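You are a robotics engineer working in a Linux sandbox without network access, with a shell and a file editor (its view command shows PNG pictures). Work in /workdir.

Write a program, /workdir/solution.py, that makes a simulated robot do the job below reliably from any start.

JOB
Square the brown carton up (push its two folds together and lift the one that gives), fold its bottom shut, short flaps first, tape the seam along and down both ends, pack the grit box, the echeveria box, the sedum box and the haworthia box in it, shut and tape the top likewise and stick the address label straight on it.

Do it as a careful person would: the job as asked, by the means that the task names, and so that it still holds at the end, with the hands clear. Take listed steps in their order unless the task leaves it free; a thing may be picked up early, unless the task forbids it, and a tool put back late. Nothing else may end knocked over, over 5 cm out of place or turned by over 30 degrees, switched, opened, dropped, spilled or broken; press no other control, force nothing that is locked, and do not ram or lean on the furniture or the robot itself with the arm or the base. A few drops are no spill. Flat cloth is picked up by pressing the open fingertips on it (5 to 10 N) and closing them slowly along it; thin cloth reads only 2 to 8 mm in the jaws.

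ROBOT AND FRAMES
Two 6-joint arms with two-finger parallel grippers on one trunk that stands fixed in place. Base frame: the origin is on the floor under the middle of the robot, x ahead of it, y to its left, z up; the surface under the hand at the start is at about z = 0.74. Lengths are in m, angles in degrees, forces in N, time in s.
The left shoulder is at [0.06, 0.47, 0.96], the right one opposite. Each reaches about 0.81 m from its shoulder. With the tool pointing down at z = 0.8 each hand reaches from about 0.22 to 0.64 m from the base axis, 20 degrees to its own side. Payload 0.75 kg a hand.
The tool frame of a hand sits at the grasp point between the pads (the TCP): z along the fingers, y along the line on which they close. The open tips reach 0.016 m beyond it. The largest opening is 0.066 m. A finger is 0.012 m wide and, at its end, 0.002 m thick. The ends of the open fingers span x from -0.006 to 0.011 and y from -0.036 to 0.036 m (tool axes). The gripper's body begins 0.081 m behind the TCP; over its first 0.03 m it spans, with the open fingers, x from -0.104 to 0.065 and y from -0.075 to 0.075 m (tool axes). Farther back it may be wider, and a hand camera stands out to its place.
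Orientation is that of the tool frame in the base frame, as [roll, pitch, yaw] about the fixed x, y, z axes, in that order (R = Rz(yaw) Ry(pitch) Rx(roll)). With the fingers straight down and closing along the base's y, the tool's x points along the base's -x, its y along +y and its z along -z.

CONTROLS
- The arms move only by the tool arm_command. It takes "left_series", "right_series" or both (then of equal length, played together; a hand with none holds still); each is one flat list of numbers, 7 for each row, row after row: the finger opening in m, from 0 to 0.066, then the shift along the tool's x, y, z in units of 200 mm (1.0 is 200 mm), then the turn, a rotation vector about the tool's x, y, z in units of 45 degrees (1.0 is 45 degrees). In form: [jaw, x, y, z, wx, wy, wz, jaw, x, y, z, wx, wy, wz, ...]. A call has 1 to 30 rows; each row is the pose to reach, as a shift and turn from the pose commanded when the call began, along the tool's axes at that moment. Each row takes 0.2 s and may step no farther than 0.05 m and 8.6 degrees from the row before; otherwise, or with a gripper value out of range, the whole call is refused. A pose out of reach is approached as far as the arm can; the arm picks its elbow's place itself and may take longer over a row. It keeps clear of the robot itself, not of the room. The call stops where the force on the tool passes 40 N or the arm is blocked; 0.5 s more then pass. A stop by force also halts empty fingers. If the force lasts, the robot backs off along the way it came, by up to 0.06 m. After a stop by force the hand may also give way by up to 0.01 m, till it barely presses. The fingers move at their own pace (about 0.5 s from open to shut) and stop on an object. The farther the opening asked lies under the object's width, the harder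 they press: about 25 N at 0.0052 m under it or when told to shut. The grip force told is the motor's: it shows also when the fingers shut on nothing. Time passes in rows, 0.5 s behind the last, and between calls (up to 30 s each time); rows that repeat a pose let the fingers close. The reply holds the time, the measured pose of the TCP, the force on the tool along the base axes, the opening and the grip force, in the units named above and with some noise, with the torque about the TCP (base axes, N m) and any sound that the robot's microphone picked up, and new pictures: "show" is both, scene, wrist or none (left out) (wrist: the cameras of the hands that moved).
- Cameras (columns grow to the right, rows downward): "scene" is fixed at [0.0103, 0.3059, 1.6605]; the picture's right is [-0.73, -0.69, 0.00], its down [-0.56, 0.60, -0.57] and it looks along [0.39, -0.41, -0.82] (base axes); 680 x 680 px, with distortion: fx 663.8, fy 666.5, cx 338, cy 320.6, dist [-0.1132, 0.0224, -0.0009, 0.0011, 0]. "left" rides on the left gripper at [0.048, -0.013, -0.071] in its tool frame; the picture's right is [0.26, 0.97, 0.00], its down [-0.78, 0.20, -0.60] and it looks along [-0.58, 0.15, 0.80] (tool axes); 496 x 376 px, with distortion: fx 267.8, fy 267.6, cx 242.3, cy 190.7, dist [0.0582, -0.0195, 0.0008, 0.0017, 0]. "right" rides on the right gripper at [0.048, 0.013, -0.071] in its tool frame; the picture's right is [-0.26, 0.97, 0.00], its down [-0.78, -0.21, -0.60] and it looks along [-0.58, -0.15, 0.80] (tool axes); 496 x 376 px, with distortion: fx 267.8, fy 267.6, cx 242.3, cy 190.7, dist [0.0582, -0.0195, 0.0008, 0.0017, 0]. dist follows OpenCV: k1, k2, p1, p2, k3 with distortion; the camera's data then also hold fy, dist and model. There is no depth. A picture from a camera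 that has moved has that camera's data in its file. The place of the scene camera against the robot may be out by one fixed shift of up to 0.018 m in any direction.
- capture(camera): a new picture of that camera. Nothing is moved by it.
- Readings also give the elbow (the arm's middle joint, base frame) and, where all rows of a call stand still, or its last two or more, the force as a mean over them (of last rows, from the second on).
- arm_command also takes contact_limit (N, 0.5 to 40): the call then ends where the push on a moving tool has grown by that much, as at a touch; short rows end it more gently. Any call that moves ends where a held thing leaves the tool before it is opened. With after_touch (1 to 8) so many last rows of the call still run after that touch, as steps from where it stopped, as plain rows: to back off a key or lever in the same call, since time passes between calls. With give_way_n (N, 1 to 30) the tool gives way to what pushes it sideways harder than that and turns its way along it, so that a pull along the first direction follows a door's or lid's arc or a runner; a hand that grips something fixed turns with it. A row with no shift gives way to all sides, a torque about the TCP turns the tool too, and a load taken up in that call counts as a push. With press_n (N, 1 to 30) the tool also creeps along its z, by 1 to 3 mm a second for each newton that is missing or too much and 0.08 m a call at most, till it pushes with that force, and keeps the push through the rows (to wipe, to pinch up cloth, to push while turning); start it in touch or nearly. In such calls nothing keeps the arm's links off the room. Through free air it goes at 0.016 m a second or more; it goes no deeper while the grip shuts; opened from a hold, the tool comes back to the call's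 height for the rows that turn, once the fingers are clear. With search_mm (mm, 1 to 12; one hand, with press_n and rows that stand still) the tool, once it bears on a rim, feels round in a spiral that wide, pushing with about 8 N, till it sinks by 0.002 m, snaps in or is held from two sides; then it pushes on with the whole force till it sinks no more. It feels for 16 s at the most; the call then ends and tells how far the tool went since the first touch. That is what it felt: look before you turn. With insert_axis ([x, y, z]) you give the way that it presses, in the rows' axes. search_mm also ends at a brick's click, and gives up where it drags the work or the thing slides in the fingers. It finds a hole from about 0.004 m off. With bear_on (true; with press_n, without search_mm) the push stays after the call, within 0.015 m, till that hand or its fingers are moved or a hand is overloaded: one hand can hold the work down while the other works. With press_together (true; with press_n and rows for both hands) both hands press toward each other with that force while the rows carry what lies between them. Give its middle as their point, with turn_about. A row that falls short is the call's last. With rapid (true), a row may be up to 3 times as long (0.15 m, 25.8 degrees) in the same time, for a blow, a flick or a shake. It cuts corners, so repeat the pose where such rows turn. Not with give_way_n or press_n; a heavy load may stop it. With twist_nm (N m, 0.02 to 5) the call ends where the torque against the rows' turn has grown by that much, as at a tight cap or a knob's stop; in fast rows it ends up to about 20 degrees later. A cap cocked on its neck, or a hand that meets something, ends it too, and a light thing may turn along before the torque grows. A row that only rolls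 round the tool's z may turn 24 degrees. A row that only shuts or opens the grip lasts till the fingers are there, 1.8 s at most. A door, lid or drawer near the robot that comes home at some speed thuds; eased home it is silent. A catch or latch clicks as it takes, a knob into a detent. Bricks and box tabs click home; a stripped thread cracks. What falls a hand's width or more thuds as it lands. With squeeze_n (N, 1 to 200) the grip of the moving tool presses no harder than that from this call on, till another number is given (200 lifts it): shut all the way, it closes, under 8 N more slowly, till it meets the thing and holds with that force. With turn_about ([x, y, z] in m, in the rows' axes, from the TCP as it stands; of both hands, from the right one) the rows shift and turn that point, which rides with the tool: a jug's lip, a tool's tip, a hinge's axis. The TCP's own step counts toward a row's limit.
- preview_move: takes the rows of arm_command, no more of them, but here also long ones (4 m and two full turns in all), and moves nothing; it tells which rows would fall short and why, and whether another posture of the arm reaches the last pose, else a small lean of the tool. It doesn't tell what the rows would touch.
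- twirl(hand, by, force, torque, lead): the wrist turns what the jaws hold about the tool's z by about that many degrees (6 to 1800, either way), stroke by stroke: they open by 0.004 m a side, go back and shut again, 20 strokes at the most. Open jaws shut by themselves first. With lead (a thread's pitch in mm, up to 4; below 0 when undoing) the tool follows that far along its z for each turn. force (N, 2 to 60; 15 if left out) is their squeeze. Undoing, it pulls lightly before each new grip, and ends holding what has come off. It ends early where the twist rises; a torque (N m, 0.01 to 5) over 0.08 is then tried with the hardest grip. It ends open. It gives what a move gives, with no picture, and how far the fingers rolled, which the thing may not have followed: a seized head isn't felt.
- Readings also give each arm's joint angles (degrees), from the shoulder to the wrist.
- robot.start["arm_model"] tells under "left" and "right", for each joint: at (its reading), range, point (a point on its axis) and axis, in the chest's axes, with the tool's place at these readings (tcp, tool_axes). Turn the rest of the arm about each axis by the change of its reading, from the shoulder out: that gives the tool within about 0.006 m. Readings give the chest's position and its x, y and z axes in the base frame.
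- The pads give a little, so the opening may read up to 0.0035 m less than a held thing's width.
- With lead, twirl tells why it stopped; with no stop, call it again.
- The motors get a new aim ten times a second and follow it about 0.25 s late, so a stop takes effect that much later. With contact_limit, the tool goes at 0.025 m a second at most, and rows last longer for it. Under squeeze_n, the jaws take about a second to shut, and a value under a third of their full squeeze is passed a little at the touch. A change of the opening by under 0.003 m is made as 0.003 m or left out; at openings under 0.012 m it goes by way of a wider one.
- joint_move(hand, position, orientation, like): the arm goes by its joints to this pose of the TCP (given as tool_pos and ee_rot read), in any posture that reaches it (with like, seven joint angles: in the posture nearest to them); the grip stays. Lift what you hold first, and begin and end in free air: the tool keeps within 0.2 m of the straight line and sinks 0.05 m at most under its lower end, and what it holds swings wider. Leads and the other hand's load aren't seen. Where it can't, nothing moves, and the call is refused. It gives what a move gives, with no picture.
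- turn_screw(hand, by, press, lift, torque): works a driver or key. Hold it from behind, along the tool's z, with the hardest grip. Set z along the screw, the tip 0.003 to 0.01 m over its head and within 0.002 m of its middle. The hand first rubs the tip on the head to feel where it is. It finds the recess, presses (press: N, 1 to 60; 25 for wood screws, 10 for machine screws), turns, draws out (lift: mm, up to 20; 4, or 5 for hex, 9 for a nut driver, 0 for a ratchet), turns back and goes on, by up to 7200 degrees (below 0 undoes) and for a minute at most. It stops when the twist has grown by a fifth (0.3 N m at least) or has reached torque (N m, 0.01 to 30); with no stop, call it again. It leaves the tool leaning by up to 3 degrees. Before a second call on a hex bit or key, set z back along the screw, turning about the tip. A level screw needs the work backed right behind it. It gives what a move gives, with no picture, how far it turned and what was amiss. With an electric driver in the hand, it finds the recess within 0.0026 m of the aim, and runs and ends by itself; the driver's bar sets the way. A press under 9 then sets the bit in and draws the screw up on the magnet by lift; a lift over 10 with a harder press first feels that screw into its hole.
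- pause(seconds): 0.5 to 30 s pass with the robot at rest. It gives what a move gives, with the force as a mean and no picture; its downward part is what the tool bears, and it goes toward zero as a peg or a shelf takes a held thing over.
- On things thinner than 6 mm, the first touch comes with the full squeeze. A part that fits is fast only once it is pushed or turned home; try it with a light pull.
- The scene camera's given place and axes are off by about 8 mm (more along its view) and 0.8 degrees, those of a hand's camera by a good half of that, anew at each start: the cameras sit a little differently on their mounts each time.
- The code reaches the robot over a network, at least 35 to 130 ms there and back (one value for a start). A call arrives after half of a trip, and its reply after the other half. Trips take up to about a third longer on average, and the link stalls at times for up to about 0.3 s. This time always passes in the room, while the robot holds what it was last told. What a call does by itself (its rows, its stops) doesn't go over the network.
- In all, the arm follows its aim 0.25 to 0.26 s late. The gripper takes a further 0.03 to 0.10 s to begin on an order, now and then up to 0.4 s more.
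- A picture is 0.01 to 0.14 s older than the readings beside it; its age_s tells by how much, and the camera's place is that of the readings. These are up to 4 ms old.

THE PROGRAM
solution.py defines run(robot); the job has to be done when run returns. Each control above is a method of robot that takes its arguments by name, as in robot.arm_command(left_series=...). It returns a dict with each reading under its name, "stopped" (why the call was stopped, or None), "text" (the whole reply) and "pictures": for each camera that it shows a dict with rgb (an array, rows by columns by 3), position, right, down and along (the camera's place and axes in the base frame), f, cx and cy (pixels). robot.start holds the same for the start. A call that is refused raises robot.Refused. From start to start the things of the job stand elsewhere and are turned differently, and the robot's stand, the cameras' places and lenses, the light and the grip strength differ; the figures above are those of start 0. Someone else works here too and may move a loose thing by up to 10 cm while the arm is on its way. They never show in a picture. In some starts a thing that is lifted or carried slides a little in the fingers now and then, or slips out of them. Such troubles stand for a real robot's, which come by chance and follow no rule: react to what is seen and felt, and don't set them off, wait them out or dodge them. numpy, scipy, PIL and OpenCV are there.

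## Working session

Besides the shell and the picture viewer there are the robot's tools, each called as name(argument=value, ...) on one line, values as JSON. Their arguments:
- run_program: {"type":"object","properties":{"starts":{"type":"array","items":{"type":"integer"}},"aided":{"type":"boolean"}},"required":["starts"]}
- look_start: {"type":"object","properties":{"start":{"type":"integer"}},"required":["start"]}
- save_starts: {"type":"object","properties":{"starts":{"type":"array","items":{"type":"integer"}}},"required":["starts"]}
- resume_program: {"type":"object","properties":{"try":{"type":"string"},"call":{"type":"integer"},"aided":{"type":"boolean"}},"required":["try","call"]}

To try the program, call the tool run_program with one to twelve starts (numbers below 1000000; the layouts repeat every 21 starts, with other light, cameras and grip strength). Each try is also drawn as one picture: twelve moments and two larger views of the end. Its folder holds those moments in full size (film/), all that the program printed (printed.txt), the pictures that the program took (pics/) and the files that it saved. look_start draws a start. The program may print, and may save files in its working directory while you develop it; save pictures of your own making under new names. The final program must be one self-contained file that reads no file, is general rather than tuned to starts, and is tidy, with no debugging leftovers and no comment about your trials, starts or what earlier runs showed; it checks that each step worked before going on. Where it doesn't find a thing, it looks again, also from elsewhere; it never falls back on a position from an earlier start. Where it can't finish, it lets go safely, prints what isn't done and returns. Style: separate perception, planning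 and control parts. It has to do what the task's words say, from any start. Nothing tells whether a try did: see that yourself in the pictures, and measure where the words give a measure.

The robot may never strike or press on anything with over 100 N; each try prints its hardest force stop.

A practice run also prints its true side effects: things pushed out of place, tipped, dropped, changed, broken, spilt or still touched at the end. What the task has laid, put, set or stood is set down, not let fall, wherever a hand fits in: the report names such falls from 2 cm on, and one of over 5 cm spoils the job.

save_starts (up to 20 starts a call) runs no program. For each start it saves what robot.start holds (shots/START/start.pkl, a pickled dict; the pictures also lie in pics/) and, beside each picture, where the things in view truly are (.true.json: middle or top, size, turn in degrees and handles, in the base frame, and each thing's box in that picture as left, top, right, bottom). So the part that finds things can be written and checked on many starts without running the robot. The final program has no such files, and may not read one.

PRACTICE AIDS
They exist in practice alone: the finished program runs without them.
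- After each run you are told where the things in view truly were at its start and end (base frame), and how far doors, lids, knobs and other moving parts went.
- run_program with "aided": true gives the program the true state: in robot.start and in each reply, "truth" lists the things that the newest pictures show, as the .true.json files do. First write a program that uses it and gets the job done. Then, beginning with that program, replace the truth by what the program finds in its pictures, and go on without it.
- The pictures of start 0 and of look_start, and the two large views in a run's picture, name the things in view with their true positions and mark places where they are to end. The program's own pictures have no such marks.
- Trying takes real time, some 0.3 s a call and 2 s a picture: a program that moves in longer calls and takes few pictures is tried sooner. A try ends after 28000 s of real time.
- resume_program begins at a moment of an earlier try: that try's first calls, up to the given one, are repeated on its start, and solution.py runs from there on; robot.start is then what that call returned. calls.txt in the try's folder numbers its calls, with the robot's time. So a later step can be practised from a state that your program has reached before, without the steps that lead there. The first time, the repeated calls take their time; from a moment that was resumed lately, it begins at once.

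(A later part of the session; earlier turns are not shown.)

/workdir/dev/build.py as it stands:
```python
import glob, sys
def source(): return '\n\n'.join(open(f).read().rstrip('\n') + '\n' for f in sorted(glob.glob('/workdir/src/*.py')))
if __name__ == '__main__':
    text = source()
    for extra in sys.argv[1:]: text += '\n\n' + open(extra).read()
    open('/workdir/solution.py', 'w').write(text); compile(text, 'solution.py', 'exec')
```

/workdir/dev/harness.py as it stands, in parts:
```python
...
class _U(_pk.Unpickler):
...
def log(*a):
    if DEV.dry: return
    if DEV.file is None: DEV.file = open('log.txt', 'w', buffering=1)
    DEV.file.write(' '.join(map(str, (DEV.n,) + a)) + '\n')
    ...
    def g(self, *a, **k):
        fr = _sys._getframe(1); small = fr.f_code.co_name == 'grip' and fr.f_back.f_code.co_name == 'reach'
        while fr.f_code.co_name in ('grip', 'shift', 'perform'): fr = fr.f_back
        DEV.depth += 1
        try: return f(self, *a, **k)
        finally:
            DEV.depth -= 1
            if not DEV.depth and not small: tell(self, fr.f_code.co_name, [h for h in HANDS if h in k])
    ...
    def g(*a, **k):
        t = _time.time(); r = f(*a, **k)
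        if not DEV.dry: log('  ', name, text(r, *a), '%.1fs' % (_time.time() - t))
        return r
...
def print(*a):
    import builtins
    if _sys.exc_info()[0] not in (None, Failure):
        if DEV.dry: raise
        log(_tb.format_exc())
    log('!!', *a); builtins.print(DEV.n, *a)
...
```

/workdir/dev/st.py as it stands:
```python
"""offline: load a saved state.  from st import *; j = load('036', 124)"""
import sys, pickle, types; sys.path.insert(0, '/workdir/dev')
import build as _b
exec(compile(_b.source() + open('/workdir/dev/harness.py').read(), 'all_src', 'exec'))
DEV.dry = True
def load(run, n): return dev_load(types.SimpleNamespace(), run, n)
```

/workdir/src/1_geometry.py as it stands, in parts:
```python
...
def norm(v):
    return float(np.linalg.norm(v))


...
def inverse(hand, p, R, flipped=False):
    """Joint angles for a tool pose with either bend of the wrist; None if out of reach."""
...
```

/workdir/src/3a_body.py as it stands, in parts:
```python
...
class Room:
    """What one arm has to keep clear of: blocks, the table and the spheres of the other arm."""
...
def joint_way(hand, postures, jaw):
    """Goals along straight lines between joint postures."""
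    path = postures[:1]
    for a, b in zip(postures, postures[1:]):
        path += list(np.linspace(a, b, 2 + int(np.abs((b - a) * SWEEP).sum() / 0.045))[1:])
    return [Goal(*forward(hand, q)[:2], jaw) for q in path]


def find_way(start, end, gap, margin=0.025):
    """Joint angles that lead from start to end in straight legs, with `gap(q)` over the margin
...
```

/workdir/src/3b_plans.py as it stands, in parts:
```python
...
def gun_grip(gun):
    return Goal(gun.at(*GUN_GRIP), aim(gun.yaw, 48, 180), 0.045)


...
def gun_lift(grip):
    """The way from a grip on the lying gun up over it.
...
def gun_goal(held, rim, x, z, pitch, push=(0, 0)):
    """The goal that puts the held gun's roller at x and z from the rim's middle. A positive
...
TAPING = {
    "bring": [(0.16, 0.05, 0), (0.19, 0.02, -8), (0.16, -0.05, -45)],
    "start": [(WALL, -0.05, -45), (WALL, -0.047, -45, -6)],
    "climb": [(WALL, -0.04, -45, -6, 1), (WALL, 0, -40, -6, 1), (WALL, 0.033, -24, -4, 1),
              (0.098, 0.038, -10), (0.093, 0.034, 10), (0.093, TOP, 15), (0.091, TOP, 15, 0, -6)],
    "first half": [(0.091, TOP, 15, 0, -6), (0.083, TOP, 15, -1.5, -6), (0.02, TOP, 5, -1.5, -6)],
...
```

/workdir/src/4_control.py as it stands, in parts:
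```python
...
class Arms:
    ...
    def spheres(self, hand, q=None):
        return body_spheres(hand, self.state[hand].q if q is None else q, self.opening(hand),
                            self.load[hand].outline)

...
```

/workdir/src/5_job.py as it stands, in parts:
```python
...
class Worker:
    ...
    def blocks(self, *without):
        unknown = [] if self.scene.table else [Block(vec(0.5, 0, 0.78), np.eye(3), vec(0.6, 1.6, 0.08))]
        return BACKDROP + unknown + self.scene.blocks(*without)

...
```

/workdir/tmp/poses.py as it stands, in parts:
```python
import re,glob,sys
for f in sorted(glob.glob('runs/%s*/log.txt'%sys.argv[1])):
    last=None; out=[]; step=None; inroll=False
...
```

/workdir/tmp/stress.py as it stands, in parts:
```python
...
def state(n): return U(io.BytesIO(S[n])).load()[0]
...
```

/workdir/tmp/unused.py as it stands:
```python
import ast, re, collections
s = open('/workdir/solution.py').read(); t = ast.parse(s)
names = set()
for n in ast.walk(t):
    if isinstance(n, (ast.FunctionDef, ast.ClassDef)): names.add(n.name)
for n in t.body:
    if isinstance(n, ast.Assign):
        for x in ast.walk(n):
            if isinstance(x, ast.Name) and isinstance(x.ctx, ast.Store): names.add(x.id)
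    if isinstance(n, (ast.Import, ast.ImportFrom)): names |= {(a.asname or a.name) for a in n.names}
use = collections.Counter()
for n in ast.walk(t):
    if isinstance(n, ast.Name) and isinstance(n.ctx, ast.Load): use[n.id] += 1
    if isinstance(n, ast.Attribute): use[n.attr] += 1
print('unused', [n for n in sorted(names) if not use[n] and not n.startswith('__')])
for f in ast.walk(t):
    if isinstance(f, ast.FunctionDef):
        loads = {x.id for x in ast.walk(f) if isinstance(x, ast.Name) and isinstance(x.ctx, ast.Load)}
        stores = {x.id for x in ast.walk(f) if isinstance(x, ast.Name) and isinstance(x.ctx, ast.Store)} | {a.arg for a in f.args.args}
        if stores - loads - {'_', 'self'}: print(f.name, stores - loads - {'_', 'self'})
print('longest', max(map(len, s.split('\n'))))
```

```bash
cd /workdir && cat > tmp/gl.py <<'E'
from st import *
import re,glob
for run in sorted(glob.glob('runs/082_start*')):
    r=run[5:]
    if r.endswith('44'): continue
    ns=[int(l.split()[0]) for l in open(run+'/log.txt') if ' glide ' in l]
    prev=[l for l in open(run+'/log.txt')]
    for k,n in enumerate(ns):
        # the state before the glide: the line before it
        i=[i for i,l in enumerate(prev) if l.startswith('%d glide'%n)][0]
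        m=max(int(l.split()[0]) for l in prev[:i] if l.split()[0].isdigit() and int(l.split()[0])<n-1)
        j=load(r,m); a=j.arms
        if j.held_gun is None: print(r,n,'no gun'); continue
        goal=gun_goal(j.held_gun,j.rim,*TAPING['bring'][0]) if k%3<2 else gun_lift(replace(gun_grip(j.gun_home),jaw=0.0))[-1]
        room,start=Room(j.blocks('gun'),a.spheres('left')),a.state['right'].q
        end=inverse('right',goal.p,goal.R,start[4]<0)
        gap=lambda q:min(room.gap(*a.spheres('right',q)),q[4]*np.sign(start[4])/500)
        out=[]
        for mg in (0.035,0.02):
            legs=find_way(start,end,gap,mg)
            w=joint_way('right',[start]+legs,0.0); P=np.array([g.p for g in w])
            out.append('legs %d len %.2f zmax %.2f xmin %.2f'%(len(legs),np.linalg.norm(np.diff(P,axis=0),axis=1).sum(),P[:,2].max(),P[:,0].min()))
        print(r,m,n,k%3,'ends %.3f %.3f'%(gap(start),gap(end)),'|'.join(out))
E
./py tmp/gl.py
```

```text
388 082_start45 388 390 0 ends 0.053 0.052 legs 2 len 0.19 zmax 1.22 xmin 0.51|legs 1 len 0.06 zmax 1.15 xmin 0.53
419 082_start45 419 421 1 ends 0.012 0.052 legs 2 len 0.31 zmax 1.22 xmin 0.37|legs 2 len 0.31 zmax 1.22 xmin 0.37
422 082_start45 422 424 2 ends 0.044 0.073 legs 1 len 0.26 zmax 1.06 xmin 0.50|legs 1 len 0.26 zmax 1.06 xmin 0.50
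912 082_start45 912 914 0 ends 0.042 0.051 legs 2 len 0.22 zmax 1.14 xmin 0.52|legs 1 len 0.10 zmax 1.07 xmin 0.54
945 082_start45 945 947 1 ends 0.013 0.051 legs 2 len 0.31 zmax 1.14 xmin 0.37|legs 2 len 0.31 zmax 1.14 xmin 0.37
948 082_start45 948 950 2 ends 0.056 0.072 legs 1 len 0.17 zmax 0.97 xmin 0.50|legs 1 len 0.17 zmax 0.97 xmin 0.50
466 082_start47 466 468 0 ends 0.068 0.052 legs 2 len 0.22 zmax 1.22 xmin 0.51|legs 2 len 0.22 zmax 1.22 xmin 0.51
497 082_start47 497 499 1 ends 0.012 0.052 legs 2 len 0.34 zmax 1.26 xmin 0.35|legs 2 len 0.34 zmax 1.26 xmin 0.35
500 082_start47 500 502 2 ends 0.069 0.066 legs 1 len 0.32 zmax 1.08 xmin 0.50|legs 1 len 0.32 zmax 1.08 xmin 0.50
954 082_start47 954 956 0 ends 0.081 0.051 legs 2 len 0.20 zmax 1.14 xmin 0.52|legs 1 len 0.07 zmax 1.07 xmin 0.53
987 082_start47 987 989 1 ends 0.013 0.051 legs 2 len 0.31 zmax 1.14 xmin 0.37|legs 2 len 0.31 zmax 1.14 xmin 0.37
990 082_start47 990 992 2 ends 0.081 0.065 legs 1 len 0.26 zmax 1.03 xmin 0.50|legs 1 len 0.26 zmax 1.03 xmin 0.50
369 082_start48 369 371 0 ends 0.101 0.052 legs 2 len 0.20 zmax 1.22 xmin 0.52|legs 1 len 0.07 zmax 1.15 xmin 0.54
400 082_start48 400 402 1 ends 0.012 0.052 legs 2 len 0.31 zmax 1.22 xmin 0.38|legs 2 len 0.31 zmax 1.22 xmin 0.38
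403 082_start48 403 405 2 ends 0.068 0.057 legs 1 len 0.36 zmax 1.11 xmin 0.52|legs 1 len 0.36 zmax 1.11 xmin 0.52
852 082_start48 852 854 0 ends 0.085 0.051 legs 2 len 0.20 zmax 1.15 xmin 0.53|legs 1 len 0.07 zmax 1.07 xmin 0.54
885 082_start48 885 887 1 ends 0.014 0.051 legs 2 len 0.31 zmax 1.15 xmin 0.38|legs 2 len 0.31 zmax 1.15 xmin 0.38
888 082_start48 888 890 2 ends 0.083 0.055 legs 1 len 0.29 zmax 1.04 xmin 0.53|legs 1 len 0.29 zmax 1.04 xmin 0.53
424 082_start53 424 426 0 ends 0.050 0.052 legs 1 len 0.11 zmax 1.15 xmin 0.54|legs 1 len 0.11 zmax 1.15 xmin 0.54
457 082_start53 457 459 1 ends 0.015 0.052 legs 2 len 0.31 zmax 1.22 xmin 0.38|legs 2 len 0.31 zmax 1.22 xmin 0.38
460 082_start53 460 462 2 ends 0.042 0.069 legs 1 len 0.29 zmax 1.06 xmin 0.47|legs 1 len 0.29 zmax 1.06 xmin 0.47
980 082_start53 980 982 0 ends 0.045 0.051 legs 2 len 0.25 zmax 1.14 xmin 0.52|legs 1 len 0.14 zmax 1.07 xmin 0.54
1013 082_start53 1013 1015 1 ends 0.013 0.051 legs 2 len 0.31 zmax 1.14 xmin 0.37|legs 2 len 0.31 zmax 1.14 xmin 0.37
1016 082_start53 1016 1018 2 ends 0.046 0.070 legs 1 len 0.24 zmax 1.00 xmin 0.48|legs 1 len 0.24 zmax 1.00 xmin 0.48
367 082_start59 367 369 0 ends 0.085 0.052 legs 2 len 0.25 zmax 1.22 xmin 0.51|legs 1 len 0.12 zmax 1.15 xmin 0.53
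400 082_start59 400 402 1 ends 0.013 0.052 legs 2 len 0.31 zmax 1.22 xmin 0.38|legs 2 len 0.31 zmax 1.22 xmin 0.38
404 082_start59 404 406 2 ends 0.063 0.033 legs 1 len 0.28 zmax 1.14 xmin 0.54|legs 1 len 0.28 zmax 1.14 xmin 0.54
854 082_start59 854 856 0 ends 0.077 0.052 legs 1 len 0.08 zmax 1.08 xmin 0.54|legs 1 len 0.08 zmax 1.08 xmin 0.54
887 082_start59 887 889 1 ends 0.014 0.052 legs 2 len 0.31 zmax 1.14 xmin 0.38|legs 2 len 0.31 zmax 1.14 xmin 0.38
890 082_start59 890 892 2 ends 0.070 0.037 legs 2 len 0.27 zmax 1.07 xmin 0.55|legs 1 len 0.26 zmax 1.07 xmin 0.55
402 082_start67 402 404 0 ends 0.100 0.052 legs 2 len 0.20 zmax 1.22 xmin 0.51|legs 1 len 0.07 zmax 1.15 xmin 0.54
433 082_start67 433 435 1 ends 0.012 0.052 legs 2 len 0.31 zmax 1.22 xmin 0.38|legs 2 len 0.31 zmax 1.22 xmin 0.38
436 082_start67 436 438 2 ends 0.068 0.058 legs 1 len 0.35 zmax 1.11 xmin 0.52|legs 1 len 0.35 zmax 1.11 xmin 0.52
922 082_start67 922 924 0 ends 0.084 0.052 legs 2 len 0.18 zmax 1.14 xmin 0.50|legs 1 len 0.06 zmax 1.07 xmin 0.52
953 082_start67 953 955 1 ends 0.011 0.052 legs 2 len 0.34 zmax 1.18 xmin 0.35|legs 2 len 0.34 zmax 1.18 xmin 0.35
956 082_start67 956 958 2 ends 0.071 0.057 legs 1 len 0.23 zmax 1.01 xmin 0.52|legs 1 len 0.23 zmax 1.01 xmin 0.52
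464 082_start75 464 466 0 ends 0.090 0.052 legs 1 len 0.08 zmax 1.15 xmin 0.54|legs 1 len 0.08 zmax 1.15 xmin 0.54
495 082_start75 495 497 1 ends 0.013 0.052 legs 2 len 0.31 zmax 1.21 xmin 0.38|legs 2 len 0.31 zmax 1.21 xmin 0.38
498 082_start75 498 500 2 ends 0.064 0.066 legs 1 len 0.32 zmax 1.08 xmin 0.57|legs 1 len 0.32 zmax 1.08 xmin 0.57
1012 082_start75 1012 1014 0 ends 0.086 0.052 legs 1 len 0.17 zmax 1.07 xmin 0.54|legs 1 len 0.17 zmax 1.07 xmin 0.54
1043 082_start75 1043 1045 1 ends 0.013 0.052 legs 2 len 0.31 zmax 1.14 xmin 0.37|legs 2 len 0.31 zmax 1.14 xmin 0.37
1046 082_start75 1046 1048 2 ends 0.084 0.065 legs 2 len 0.28 zmax 1.01 xmin 0.58|legs 1 len 0.24 zmax 1.01 xmin 0.58
```

```bash
cd /workdir && ./go 19 4 && python3 dev/build.py && python3 tmp/unused.py; grep -c "DEV" solution.py; cp solution.py old/solution_084.py; rm -rf old/src_084; cp -r src old/src_084
```

```text
   MOCK: arms 19 mm apart after call 446
810 ALL DONE
810 end at call 810 real 28 s
dry run ok, calls up to 810
unused ['run']
longest 109
0
```

run_program(starts=[63,64,66,68,70,71,72,86], aided=false)

```text
start 63: the program ran to its end; ended at 1328 s after 868 calls; force stops 0; side effects: none; picture: runs/084_start63/film.png
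truly, at the start (base frame, m): brown carton middle [0.417, -0.146, 0.742], turned -58.0 degrees; grit box middle [0.447, 0.252, 0.756], turned 59.0 degrees; brown carton inside top [0.381, -0.168, 0.818], turned -58.0 degrees; echeveria box middle [0.401, 0.087, 0.76], turned -27.0 degrees; sedum box middle [0.332, 0.283, 0.76], turned 104.0 degrees; haworthia box middle [0.531, 0.116, 0.76], turned -84.0 degrees; address label middle [0.637, 0.081, 0.815], turned -108.0 degrees; brown carton left bottom flap middle [0.328, -0.159, 0.748], turned to 0.0 degrees (shut 90.0, open 0.0); brown carton front bottom flap middle [0.344, -0.191, 0.742], turned to 0.0 degrees (shut 90.0, open 0.0); brown carton left wall middle [0.399, -0.116, 0.748], turned to 2.0 degrees (shut 90.0, open 0.0); brown carton left top flap middle [0.469, -0.072, 0.748], turned to 0.0 degrees (shut 90.0, open 0.0); brown carton front top flap middle [0.491, -0.1, 0.742], turned to 0.0 degrees (shut 90.0, open 0.0); brown carton back bottom flap middle [0.422, -0.318, 0.751], turned to 0.0 degrees (shut 90.0, open 0.0); brown carton back wall middle [0.496, -0.273, 0.751], turned to 178.0 degrees (shut 90.0, open 0.0); brown carton right bottom flap middle [0.444, -0.346, 0.744], turned to -0.0 degrees (shut 90.0, open 0.0); brown carton right wall middle [0.514, -0.303, 0.744], turned to 2.0 degrees (shut 90.0, open 0.0)
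truly, at the end (base frame, m): brown carton middle [0.476, -0.104, 0.79], turned -43.0 degrees; address label middle [0.444, -0.131, 0.84], turned -133.0 degrees; red tape gun middle [0.538, -0.525, 0.769], turned 24.0 degrees; brown carton back top flap middle [0.393, -0.184, 0.838], turned to 90.2 degrees (shut 90.0, open 0.0); brown carton right top flap middle [0.476, -0.207, 0.834], turned to 89.9 degrees (shut 90.0, open 0.0); brown carton back wall middle [0.367, -0.212, 0.79], turned to 88.0 degrees (shut 90.0, open 0.0); brown carton right wall middle [0.503, -0.235, 0.79], turned to 92.0 degrees (shut 90.0, open 0.0)
truly, parts that move: brown carton left bottom flap turns from 90 (shut) to 0 (open) degrees: 0 at the start, 0 to 132.6 on the way, 89.7 at the end; brown carton front bottom flap turns from 90 (shut) to 0 (open) degrees: 0 at the start, -2 to 90.3 on the way, 90 at the end; brown carton left wall turns from 90 (shut) to 0 (open) degrees: 2 at the start, 2 to 135 on the way, 92 at the end; brown carton left top flap turns from 90 (shut) to 0 (open) degrees: 0 at the start, 0 to 126.9 on the way, 89.9 at the end; brown carton front top flap turns from 90 (shut) to 0 (open) degrees: 0 at the start, -40 to 90.3 on the way, 90.2 at the end; brown carton back bottom flap turns from 90 (shut) to 0 (open) degrees: 0 at the start, -2.7 to 90.3 on the way, 90 at the end; brown carton back wall turns from 90 (shut) to 0 (open) degrees: 178 at the start, 45 to 178 on the way, 88 at the end; brown carton right bottom flap turns from 90 (shut) to 0 (open) degrees: -0 at the start, -0.1 to 129.7 on the way, 89.7 at the end
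The job is done.

start 64: the program ran to its end; ended at 1439 s after 970 calls; force stops 0; side effects: none; picture: runs/084_start64/film.png
truly, at the start (base frame, m): brown carton middle [0.404, -0.047, 0.742], turned -82.0 degrees; grit box middle [0.575, 0.207, 0.756], turned -11.0 degrees; brown carton inside top [0.362, -0.053, 0.818], turned -82.0 degrees; echeveria box middle [0.364, 0.138, 0.76], turned 8.0 degrees; sedum box middle [0.445, 0.259, 0.76], turned -9.0 degrees; haworthia box middle [0.516, 0.12, 0.76], turned -7.0 degrees; address label middle [0.642, 0.065, 0.815], turned -70.0 degrees; brown carton left bottom flap middle [0.317, -0.024, 0.748], turned to 0.0 degrees (shut 90.0, open 0.0); brown carton front bottom flap middle [0.319, -0.059, 0.742], turned to 0.0 degrees (shut 90.0, open 0.0); brown carton left wall middle [0.399, -0.012, 0.748], turned to 2.0 degrees (shut 90.0, open 0.0); brown carton back bottom flap middle [0.34, -0.207, 0.751], turned to 0.0 degrees (shut 90.0, open 0.0); brown carton left top flap middle [0.481, 0.0, 0.748], turned to 0.0 degrees (shut 90.0, open 0.0); brown carton back wall middle [0.425, -0.195, 0.751], turned to 178.0 degrees (shut 90.0, open 0.0); brown carton front top flap middle [0.489, -0.034, 0.742], turned to 0.0 degrees (shut 90.0, open 0.0); brown carton back top flap middle [0.511, -0.183, 0.751], turned to 0.0 degrees (shut 90.0, open 0.0); label feeder middle [0.673, 0.076, 0.777], turned -70.0 degrees
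truly, at the end (base frame, m): brown carton middle [0.461, -0.115, 0.79], turned -44.0 degrees; address label middle [0.428, -0.144, 0.84], turned -134.0 degrees; brown carton back top flap middle [0.377, -0.194, 0.838], turned to 90.3 degrees (shut 90.0, open 0.0); brown carton right top flap middle [0.46, -0.218, 0.834], turned to 90.0 degrees (shut 90.0, open 0.0); brown carton back wall middle [0.35, -0.221, 0.79], turned to 87.9 degrees (shut 90.0, open 0.0); brown carton right wall middle [0.486, -0.246, 0.79], turned to 92.1 degrees (shut 90.0, open 0.0); red tape gun middle [0.603, -0.496, 0.769], turned 4.0 degrees; brown carton front top flap middle [0.435, -0.142, 0.838], turned to 90.3 degrees (shut 90.0, open 0.0)
truly, parts that move: brown carton left bottom flap turns from 90 (shut) to 0 (open) degrees: 0 at the start, 0 to 130.5 on the way, 89.7 at the end; brown carton front bottom flap turns from 90 (shut) to 0 (open) degrees: 0 at the start, -1 to 90.3 on the way, 90 at the end; brown carton left wall turns from 90 (shut) to 0 (open) degrees: 2 at the start, 2 to 135 on the way, 92.1 at the end; brown carton back bottom flap turns from 90 (shut) to 0 (open) degrees: 0 at the start, -2.4 to 90.3 on the way, 90 at the end; brown carton left top flap turns from 90 (shut) to 0 (open) degrees: 0 at the start, 0 to 124.4 on the way, 90 at the end; brown carton back wall turns from 90 (shut) to 0 (open) degrees: 178 at the start, 45 to 178 on the way, 87.9 at the end; brown carton front top flap turns from 90 (shut) to 0 (open) degrees: 0 at the start, -42.2 to 90.3 on the way, 90.3 at the end; brown carton back top flap turns from 90 (shut) to 0 (open) degrees: 0 at the start, -73.1 to 90.3 on the way, 90.3 at the end
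The job is done.

start 66: the program ran to its end; ended at 1370 s after 865 calls; force stops 0; side effects: none; picture: runs/084_start66/film.png
truly, at the start (base frame, m): brown carton middle [0.447, -0.096, 0.742], turned -65.0 degrees; grit box middle [0.429, 0.358, 0.756], turned 17.0 degrees; brown carton inside top [0.409, -0.114, 0.818], turned -65.0 degrees; echeveria box middle [0.357, 0.162, 0.76], turned -179.0 degrees; sedum box middle [0.387, 0.26, 0.76], turned -179.0 degrees; haworthia box middle [0.491, 0.144, 0.76], turned -26.0 degrees; address label middle [0.607, 0.055, 0.815], turned -91.0 degrees; brown carton left bottom flap middle [0.357, -0.099, 0.748], turned to 0.0 degrees (shut 90.0, open 0.0); brown carton front bottom flap middle [0.369, -0.133, 0.742], turned to 0.0 degrees (shut 90.0, open 0.0); brown carton left wall middle [0.432, -0.064, 0.748], turned to 2.0 degrees (shut 90.0, open 0.0); brown carton back bottom flap middle [0.433, -0.268, 0.751], turned to 0.0 degrees (shut 90.0, open 0.0); brown carton left top flap middle [0.506, -0.029, 0.748], turned to 0.0 degrees (shut 90.0, open 0.0); brown carton front top flap middle [0.525, -0.059, 0.742], turned to 0.0 degrees (shut 90.0, open 0.0); brown carton back wall middle [0.511, -0.231, 0.751], turned to 178.0 degrees (shut 90.0, open 0.0); brown carton back top flap middle [0.589, -0.194, 0.751], turned to 0.0 degrees (shut 90.0, open 0.0); label feeder middle [0.64, 0.055, 0.777], turned -91.0 degrees
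truly, at the end (base frame, m): brown carton middle [0.473, -0.103, 0.79], turned -44.0 degrees; address label middle [0.441, -0.127, 0.84], turned -133.0 degrees; red tape gun middle [0.51, -0.48, 0.769], turned 37.0 degrees; brown carton back top flap middle [0.389, -0.181, 0.838], turned to 90.2 degrees (shut 90.0, open 0.0); brown carton right top flap middle [0.471, -0.206, 0.834], turned to 90.0 degrees (shut 90.0, open 0.0); brown carton back wall middle [0.362, -0.208, 0.79], turned to 88.0 degrees (shut 90.0, open 0.0); brown carton right wall middle [0.497, -0.234, 0.79], turned to 92.0 degrees (shut 90.0, open 0.0)
truly, parts that move: brown carton left bottom flap turns from 90 (shut) to 0 (open) degrees: 0 at the start, 0 to 134.8 on the way, 89.7 at the end; brown carton front bottom flap turns from 90 (shut) to 0 (open) degrees: 0 at the start, -0.9 to 90.3 on the way, 90 at the end; brown carton left wall turns from 90 (shut) to 0 (open) degrees: 2 at the start, 2 to 135 on the way, 92 at the end; brown carton back bottom flap turns from 90 (shut) to 0 (open) degrees: 0 at the start, -2.7 to 90.3 on the way, 90 at the end; brown carton left top flap turns from 90 (shut) to 0 (open) degrees: 0 at the start, 0 to 127 on the way, 90 at the end; brown carton front top flap turns from 90 (shut) to 0 (open) degrees: 0 at the start, -42.7 to 90.3 on the way, 90.3 at the end; brown carton back wall turns from 90 (shut) to 0 (open) degrees: 178 at the start, 45 to 178 on the way, 88 at the end; brown carton back top flap turns from 90 (shut) to 0 (open) degrees: 0 at the start, -75.6 to 90.3 on the way, 90.2 at the end
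The job is done.

start 68: the program ran to its end; ended at 881 s after 625 calls; force stops 0; side effects: none; picture: runs/084_start68/film.png
truly, at the start (base frame, m): brown carton middle [0.48, -0.105, 0.742], turned -90.0 degrees; grit box middle [0.529, 0.253, 0.756], turned 47.0 degrees; brown carton inside top [0.438, -0.105, 0.818], turned -90.0 degrees; echeveria box middle [0.355, 0.061, 0.76], turned -24.0 degrees; sedum box middle [0.396, 0.205, 0.76], turned 85.0 degrees; haworthia box middle [0.532, 0.089, 0.76], turned 101.0 degrees; address label middle [0.628, 0.12, 0.815], turned -90.0 degrees; brown carton left bottom flap middle [0.398, -0.07, 0.748], turned to 0.0 degrees (shut 90.0, open 0.0); brown carton front bottom flap middle [0.394, -0.105, 0.742], turned to 0.0 degrees (shut 90.0, open 0.0); brown carton back bottom flap middle [0.394, -0.255, 0.751], turned to 0.0 degrees (shut 90.0, open 0.0); brown carton left wall middle [0.48, -0.07, 0.748], turned to 2.0 degrees (shut 90.0, open 0.0); brown carton back wall middle [0.48, -0.255, 0.751], turned to 178.0 degrees (shut 90.0, open 0.0); brown carton left top flap middle [0.562, -0.07, 0.748], turned to 0.0 degrees (shut 90.0, open 0.0); brown carton front top flap middle [0.566, -0.105, 0.742], turned to 0.0 degrees (shut 90.0, open 0.0); brown carton back top flap middle [0.566, -0.255, 0.751], turned to 0.0 degrees (shut 90.0, open 0.0)
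truly, at the end (base frame, m): brown carton middle [0.471, -0.092, 0.79], turned -45.0 degrees; grit box middle [0.529, 0.253, 0.756], turned 47.0 degrees; echeveria box middle [0.389, 0.321, 0.76], turned -30.0 degrees; address label middle [0.628, 0.12, 0.815], turned -90.0 degrees; brown carton back top flap middle [0.359, -0.195, 0.876], turned to 1.0 degrees (shut 90.0, open 0.0); brown carton right top flap middle [0.494, -0.223, 0.872], turned to -0.0 degrees (shut 90.0, open 0.0); red tape gun middle [0.524, -0.505, 0.769], turned 10.0 degrees; brown carton back wall middle [0.358, -0.196, 0.79], turned to 87.7 degrees (shut 90.0, open 0.0); brown carton right wall middle [0.493, -0.223, 0.79], turned to 92.3 degrees (shut 90.0, open 0.0)
truly, parts that move: brown carton left bottom flap turns from 90 (shut) to 0 (open) degrees: 0 at the start, 0 to 134.7 on the way, 89.9 at the end; brown carton front bottom flap turns from 90 (shut) to 0 (open) degrees: 0 at the start, -2.6 to 90.3 on the way, 90.2 at the end; brown carton back bottom flap turns from 90 (shut) to 0 (open) degrees: 0 at the start, 0 to 90.3 on the way, 90.3 at the end; brown carton left wall turns from 90 (shut) to 0 (open) degrees: 2 at the start, 2 to 135 on the way, 92.3 at the end; brown carton back wall turns from 90 (shut) to 0 (open) degrees: 178 at the start, 45 to 178 on the way, 87.7 at the end; brown carton left top flap turns from 90 (shut) to 0 (open) degrees: 0 at the start, 0 to 0 on the way, 0 at the end; brown carton front top flap turns from 90 (shut) to 0 (open) degrees: 0 at the start, 0 to 2.9 on the way, 1.2 at the end; brown carton back top flap turns from 90 (shut) to 0 (open) degrees: 0 at the start, -0.6 to 1 on the way, 1 at the end
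Could not spread the top flaps: the right arm finds no free way.
Could not spread the top flaps: the right arm finds no free way.
Could not spread the top flaps: the right arm finds no free way.
Could not spread the top flaps: the right arm finds no free way.
Could not spread the top flaps: the right arm finds no free way.
Could not spread the top flaps: the right arm finds no free way.
Not done: spread the top flaps; pack the grit box; pack the echeveria box; pack the sedum box; pack the haworthia box; see where the carton stands; fold the short top flaps; shut and tape the top; stick the label on; take the hands away.

start 70: the program ran to its end; ended at 1269 s after 836 calls; force stops 0; side effects: none; picture: runs/084_start70/film.png
truly, at the start (base frame, m): brown carton middle [0.496, -0.142, 0.742], turned -78.0 degrees; grit box middle [0.356, 0.29, 0.756], turned -163.0 degrees; brown carton inside top [0.455, -0.151, 0.818], turned -78.0 degrees; echeveria box middle [0.535, 0.042, 0.76], turned -109.0 degrees; sedum box middle [0.389, 0.097, 0.76], turned -68.0 degrees; haworthia box middle [0.464, 0.235, 0.76], turned 21.0 degrees; address label middle [0.627, 0.104, 0.815], turned -83.0 degrees; brown carton left bottom flap middle [0.408, -0.125, 0.748], turned to 0.0 degrees (shut 90.0, open 0.0); brown carton front bottom flap middle [0.411, -0.16, 0.742], turned to 0.0 degrees (shut 90.0, open 0.0); brown carton left wall middle [0.488, -0.107, 0.748], turned to 2.0 degrees (shut 90.0, open 0.0); brown carton back bottom flap middle [0.444, -0.307, 0.751], turned to 0.0 degrees (shut 90.0, open 0.0); brown carton right bottom flap middle [0.455, -0.34, 0.744], turned to -0.0 degrees (shut 90.0, open 0.0); brown carton back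 wall middle [0.528, -0.288, 0.751], turned to 178.0 degrees (shut 90.0, open 0.0); brown carton left top flap middle [0.569, -0.09, 0.748], turned to 0.0 degrees (shut 90.0, open 0.0); label feeder middle [0.659, 0.108, 0.777], turned -83.0 degrees; brown carton front top flap middle [0.58, -0.123, 0.742], turned to 0.0 degrees (shut 90.0, open 0.0)
truly, at the end (base frame, m): brown carton middle [0.463, -0.108, 0.79], turned -45.0 degrees; address label middle [0.43, -0.134, 0.84], turned -136.0 degrees; brown carton back top flap middle [0.377, -0.185, 0.838], turned to 90.2 degrees (shut 90.0, open 0.0); brown carton right top flap middle [0.459, -0.211, 0.834], turned to 90.0 degrees (shut 90.0, open 0.0); red tape gun middle [0.563, -0.475, 0.769], turned 12.0 degrees; brown carton back wall middle [0.35, -0.212, 0.79], turned to 87.9 degrees (shut 90.0, open 0.0); brown carton right wall middle [0.485, -0.239, 0.79], turned to 92.1 degrees (shut 90.0, open 0.0)
truly, parts that move: brown carton left bottom flap turns from 90 (shut) to 0 (open) degrees: 0 at the start, 0 to 133.6 on the way, 89.7 at the end; brown carton front bottom flap turns from 90 (shut) to 0 (open) degrees: 0 at the start, -0.7 to 90.3 on the way, 90 at the end; brown carton left wall turns from 90 (shut) to 0 (open) degrees: 2 at the start, 2 to 135 on the way, 92.1 at the end; brown carton back bottom flap turns from 90 (shut) to 0 (open) degrees: 0 at the start, -2.7 to 90.3 on the way, 90 at the end; brown carton right bottom flap turns from 90 (shut) to 0 (open) degrees: -0 at the start, -0.1 to 129.5 on the way, 89.7 at the end; brown carton back wall turns from 90 (shut) to 0 (open) degrees: 178 at the start, 45 to 178 on the way, 87.9 at the end; brown carton left top flap turns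 from 90 (shut) to 0 (open) degrees: 0 at the start, 0 to 126.9 on the way, 90 at the end; brown carton front top flap turns from 90 (shut) to 0 (open) degrees: 0 at the start, -37.7 to 90.3 on the way, 90.3 at the end
The job is done.

start 71: the program ran to its end; ended at 1333 s after 843 calls; force stops 0; side effects: none; picture: runs/084_start71/film.png
truly, at the start (base frame, m): brown carton middle [0.48, -0.105, 0.742], turned -90.0 degrees; grit box middle [0.548, 0.219, 0.756], turned 83.0 degrees; brown carton inside top [0.438, -0.105, 0.818], turned -90.0 degrees; echeveria box middle [0.349, 0.087, 0.76], turned -48.0 degrees; sedum box middle [0.379, 0.201, 0.76], turned -173.0 degrees; haworthia box middle [0.478, 0.089, 0.76], turned -103.0 degrees; address label middle [0.628, 0.12, 0.815], turned -90.0 degrees; brown carton left bottom flap middle [0.398, -0.07, 0.748], turned to 0.0 degrees (shut 90.0, open 0.0); brown carton front bottom flap middle [0.394, -0.105, 0.742], turned to 0.0 degrees (shut 90.0, open 0.0); brown carton back bottom flap middle [0.394, -0.255, 0.751], turned to 0.0 degrees (shut 90.0, open 0.0); brown carton left wall middle [0.48, -0.07, 0.748], turned to 2.0 degrees (shut 90.0, open 0.0); brown carton right bottom flap middle [0.397, -0.29, 0.744], turned to -0.0 degrees (shut 90.0, open 0.0); brown carton back wall middle [0.48, -0.255, 0.751], turned to 178.0 degrees (shut 90.0, open 0.0); brown carton right wall middle [0.48, -0.29, 0.744], turned to 2.0 degrees (shut 90.0, open 0.0); brown carton left top flap middle [0.562, -0.07, 0.748], turned to 0.0 degrees (shut 90.0, open 0.0); brown carton front top flap middle [0.566, -0.105, 0.742], turned to 0.0 degrees (shut 90.0, open 0.0)
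truly, at the end (base frame, m): brown carton middle [0.47, -0.106, 0.79], turned -45.0 degrees; address label middle [0.437, -0.136, 0.84], turned -135.0 degrees; red tape gun middle [0.531, -0.512, 0.769], turned 13.0 degrees; brown carton back top flap middle [0.385, -0.184, 0.838], turned to 90.3 degrees (shut 90.0, open 0.0); brown carton right top flap middle [0.467, -0.209, 0.834], turned to 90.0 degrees (shut 90.0, open 0.0); brown carton back wall middle [0.358, -0.212, 0.79], turned to 88.0 degrees (shut 90.0, open 0.0); brown carton right wall middle [0.493, -0.237, 0.79], turned to 92.0 degrees (shut 90.0, open 0.0)
truly, parts that move: brown carton left bottom flap turns from 90 (shut) to 0 (open) degrees: 0 at the start, 0 to 132 on the way, 89.7 at the end; brown carton front bottom flap turns from 90 (shut) to 0 (open) degrees: 0 at the start, -0.6 to 90.3 on the way, 90 at the end; brown carton back bottom flap turns from 90 (shut) to 0 (open) degrees: 0 at the start, -2.5 to 90.3 on the way, 90 at the end; brown carton left wall turns from 90 (shut) to 0 (open) degrees: 2 at the start, 2 to 135 on the way, 92 at the end; brown carton right bottom flap turns from 90 (shut) to 0 (open) degrees: -0 at the start, -0 to 130.4 on the way, 89.7 at the end; brown carton back wall turns from 90 (shut) to 0 (open) degrees: 178 at the start, 45 to 178 on the way, 88 at the end; brown carton right wall turns from 90 (shut) to 0 (open) degrees: 2 at the start, 2 to 135 on the way, 92 at the end; brown carton left top flap turns from 90 (shut) to 0 (open) degrees: 0 at the start, 0 to 126.9 on the way, 90 at the end
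The job is done.

start 72: the program ran to its end; ended at 1342 s after 860 calls; force stops 0; side effects: none; picture: runs/084_start72/film.png
truly, at the start (base frame, m): grit box middle [0.593, 0.194, 0.756], turned 179.0 degrees; brown carton inside top [0.474, -0.144, 0.818], turned -85.0 degrees; echeveria box middle [0.419, 0.085, 0.76], turned 107.0 degrees; sedum box middle [0.444, 0.263, 0.76], turned 156.0 degrees; haworthia box middle [0.52, 0.103, 0.76], turned 40.0 degrees; address label middle [0.623, 0.072, 0.815], turned -100.0 degrees; brown carton left bottom flap middle [0.431, -0.112, 0.748], turned to 0.0 degrees (shut 90.0, open 0.0); brown carton front bottom flap middle [0.43, -0.148, 0.742], turned to 0.0 degrees (shut 90.0, open 0.0); brown carton left wall middle [0.513, -0.105, 0.748], turned to 2.0 degrees (shut 90.0, open 0.0); brown carton back bottom flap middle [0.443, -0.297, 0.751], turned to 0.0 degrees (shut 90.0, open 0.0); brown carton right bottom flap middle [0.45, -0.332, 0.744], turned to -0.0 degrees (shut 90.0, open 0.0); brown carton back wall middle [0.529, -0.289, 0.751], turned to 178.0 degrees (shut 90.0, open 0.0); brown carton left top flap middle [0.595, -0.098, 0.748], turned to 0.0 degrees (shut 90.0, open 0.0); brown carton front top flap middle [0.602, -0.133, 0.742], turned to 0.0 degrees (shut 90.0, open 0.0); brown carton right wall middle [0.532, -0.325, 0.744], turned to 2.0 degrees (shut 90.0, open 0.0); brown carton back top flap middle [0.615, -0.282, 0.751], turned to 0.0 degrees (shut 90.0, open 0.0)
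truly, at the end (base frame, m): brown carton middle [0.464, -0.109, 0.79], turned -45.0 degrees; address label middle [0.429, -0.138, 0.84], turned -137.0 degrees; red tape gun middle [0.535, -0.514, 0.769], turned 2.0 degrees; brown carton right top flap middle [0.46, -0.213, 0.834], turned to 89.9 degrees (shut 90.0, open 0.0); brown carton back top flap middle [0.378, -0.186, 0.838], turned to 90.2 degrees (shut 90.0, open 0.0); brown carton back wall middle [0.35, -0.213, 0.79], turned to 87.9 degrees (shut 90.0, open 0.0); brown carton right wall middle [0.485, -0.241, 0.79], turned to 92.1 degrees (shut 90.0, open 0.0); brown carton front top flap middle [0.437, -0.136, 0.838], turned to 90.2 degrees (shut 90.0, open 0.0)
truly, parts that move: brown carton left bottom flap turns from 90 (shut) to 0 (open) degrees: 0 at the start, 0 to 131 on the way, 89.7 at the end; brown carton front bottom flap turns from 90 (shut) to 0 (open) degrees: 0 at the start, -0.7 to 90.3 on the way, 90 at the end; brown carton left wall turns from 90 (shut) to 0 (open) degrees: 2 at the start, 2 to 135 on the way, 92.1 at the end; brown carton back bottom flap turns from 90 (shut) to 0 (open) degrees: 0 at the start, -2.1 to 90.3 on the way, 90 at the end; brown carton right bottom flap turns from 90 (shut) to 0 (open) degrees: -0 at the start, -0.1 to 128.3 on the way, 89.7 at the end; brown carton back wall turns from 90 (shut) to 0 (open) degrees: 178 at the start, 45 to 178 on the way, 87.9 at the end; brown carton left top flap turns from 90 (shut) to 0 (open) degrees: 0 at the start, 0 to 126.9 on the way, 89.9 at the end; brown carton front top flap turns from 90 (shut) to 0 (open) degrees: 0 at the start, -44.9 to 90.2 on the way, 90.2 at the end
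Could not pack the grit box: a move was stopped: stopped in row 6 (left hand): the held thing left the tool; the commanded pose is now the measured one.
The job is done.

start 86: the program ran to its end; ended at 1823 s after 1146 calls; force stops 0; side effects: none; picture: runs/084_start86/film.png
truly, at the start (base frame, m): brown carton middle [0.451, -0.049, 0.742], turned -82.0 degrees; grit box middle [0.572, 0.273, 0.756], turned -1.0 degrees; brown carton inside top [0.409, -0.055, 0.818], turned -82.0 degrees; echeveria box middle [0.447, 0.158, 0.76], turned 149.0 degrees; sedum box middle [0.429, 0.274, 0.76], turned 9.0 degrees; haworthia box middle [0.57, 0.146, 0.76], turned -144.0 degrees; address label middle [0.673, 0.18, 0.815], turned -77.0 degrees; brown carton left bottom flap middle [0.364, -0.026, 0.748], turned to 0.0 degrees (shut 90.0, open 0.0); brown carton front bottom flap middle [0.366, -0.061, 0.742], turned to 0.0 degrees (shut 90.0, open 0.0); brown carton left wall middle [0.446, -0.014, 0.748], turned to 2.0 degrees (shut 90.0, open 0.0); brown carton back bottom flap middle [0.388, -0.21, 0.751], turned to 0.0 degrees (shut 90.0, open 0.0); brown carton back wall middle [0.473, -0.197, 0.751], turned to 178.0 degrees (shut 90.0, open 0.0); brown carton left top flap middle [0.527, -0.002, 0.748], turned to 0.0 degrees (shut 90.0, open 0.0); brown carton front top flap middle [0.536, -0.036, 0.742], turned to 0.0 degrees (shut 90.0, open 0.0); brown carton back top flap middle [0.558, -0.184, 0.751], turned to 0.0 degrees (shut 90.0, open 0.0); label feeder middle [0.706, 0.187, 0.777], turned -77.0 degrees
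truly, at the end (base frame, m): brown carton middle [0.463, -0.102, 0.79], turned -45.0 degrees; address label middle [0.432, -0.131, 0.84], turned -136.0 degrees; brown carton right top flap middle [0.459, -0.205, 0.834], turned to 90.0 degrees (shut 90.0, open 0.0); brown carton back top flap middle [0.377, -0.179, 0.838], turned to 90.2 degrees (shut 90.0, open 0.0); brown carton back wall middle [0.35, -0.206, 0.79], turned to 87.8 degrees (shut 90.0, open 0.0); brown carton right wall middle [0.485, -0.234, 0.79], turned to 92.2 degrees (shut 90.0, open 0.0); red tape gun middle [0.597, -0.454, 0.769], turned 16.0 degrees
truly, parts that move: brown carton left bottom flap turns from 90 (shut) to 0 (open) degrees: 0 at the start, 0 to 134.7 on the way, 89.7 at the end; brown carton front bottom flap turns from 90 (shut) to 0 (open) degrees: 0 at the start, -0.1 to 90.3 on the way, 90 at the end; brown carton left wall turns from 90 (shut) to 0 (open) degrees: 2 at the start, 2 to 135 on the way, 92.2 at the end; brown carton back bottom flap turns from 90 (shut) to 0 (open) degrees: 0 at the start, -0.6 to 90.3 on the way, 90 at the end; brown carton back wall turns from 90 (shut) to 0 (open) degrees: 178 at the start, 45 to 178 on the way, 87.8 at the end; brown carton left top flap turns from 90 (shut) to 0 (open) degrees: 0 at the start, 0 to 127 on the way, 90 at the end; brown carton front top flap turns from 90 (shut) to 0 (open) degrees: 0 at the start, -38.5 to 90.3 on the way, 90.3 at the end; brown carton back top flap turns from 90 (shut) to 0 (open) degrees: 0 at the start, -73.4 to 90.3 on the way, 90.2 at the end
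Could not shut and tape the top: the tape does not run down the left end.
Could not shut and tape the top: the tape does not run down the left end.
Could not shut and tape the top: the tape does not run down the left end.
The job is done.
```

```bash
cd /workdir; cat tmp/cs.sh; sed -n 455,540p runs/084_start68/calls.txt | cut -c1-170; ls runs/084_start68/pics | tail -60 | grep png | tr '\n' ' '
```

```text
#!/bin/sh
# cs RUN t0 t1 : compact call string of a plain run
awk -v a=$2 -v b=$3 '$2>a && $2<b {printf "%s", substr($4,1,1); if ($1%10==0) printf " %s/%d ", $1, $2}' /workdir/runs/$1/calls.txt; echo
455 691.6 s pause
456 691.6 s capture
457 693.0 s arm_command
458 694.8 s joint_move
459 695.9 s pause
460 696.0 s capture
461 696.0 s capture
462 698.4 s arm_command
463 699.6 s joint_move
464 700.9 s joint_move
465 702.2 s arm_command
466 705.2 s joint_move
467 706.8 s joint_move
468 708.4 s joint_move
469 710.0 s joint_move
470 711.3 s joint_move
471 712.5 s joint_move
472 713.7 s joint_move
473 714.9 s joint_move
474 716.0 s joint_move
475 717.1 s joint_move
476 718.2 s joint_move
477 719.7 s joint_move
478 721.1 s joint_move
479 722.5 s joint_move
480 724.0 s joint_move
481 725.4 s joint_move
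482 726.8 s arm_command
483 728.0 s joint_move
484 729.3 s joint_move
485 730.5 s joint_move
486 731.5 s pause
487 731.6 s capture
488 733.0 s arm_command
489 734.8 s joint_move
490 735.9 s pause
491 735.9 s capture
492 736.0 s capture
493 738.6 s arm_command
494 739.8 s joint_move
495 741.0 s joint_move
496 742.4 s arm_command
497 745.6 s joint_move
498 747.5 s joint_move
499 749.4 s joint_move
500 750.6 s joint_move
501 751.6 s joint_move
502 752.6 s joint_move
503 753.8 s joint_move
504 754.9 s joint_move
505 756.1 s joint_move
506 757.2 s joint_move
507 758.7 s joint_move
508 760.1 s joint_move
509 761.5 s joint_move
510 763.0 s joint_move
511 764.4 s joint_move
512 765.8 s arm_command
513 767.0 s joint_move
514 768.3 s joint_move
515 769.5 s joint_move
516 770.6 s pause
517 770.6 s capture
518 772.0 s arm_command
519 773.8 s joint_move
520 774.9 s pause
521 775.0 s capture
522 775.0 s capture
523 777.5 s arm_command
524 778.7 s joint_move
525 779.9 s joint_move
526 781.3 s arm_command
527 784.6 s joint_move
528 786.5 s joint_move
529 788.4 s joint_move
530 789.6 s joint_move
531 790.6 s joint_move
532 791.6 s joint_move
533 792.8 s joint_move
534 794.0 s joint_move
535 795.1 s joint_move
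536 796.2 s joint_move
537 797.7 s joint_move
538 799.1 s joint_move
539 800.6 s joint_move
540 802.0 s joint_move
369_scene.png 370_left.png 377_right.png 385_left.png 386_scene.png 417_left.png 424_right.png 425_scene.png 430_right.png 438_left.png 439_right.png 440_scene.png 454_left.png 462_right.png 463_scene.png 493_left.png 497_right.png 498_scene.png 528_left.png 533_right.png 534_scene.png 563_left.png 568_right.png 569_scene.png 598_left.png 602_right.png 603_scene.png 632_left.png 636_right.png 637_scene.png 
```

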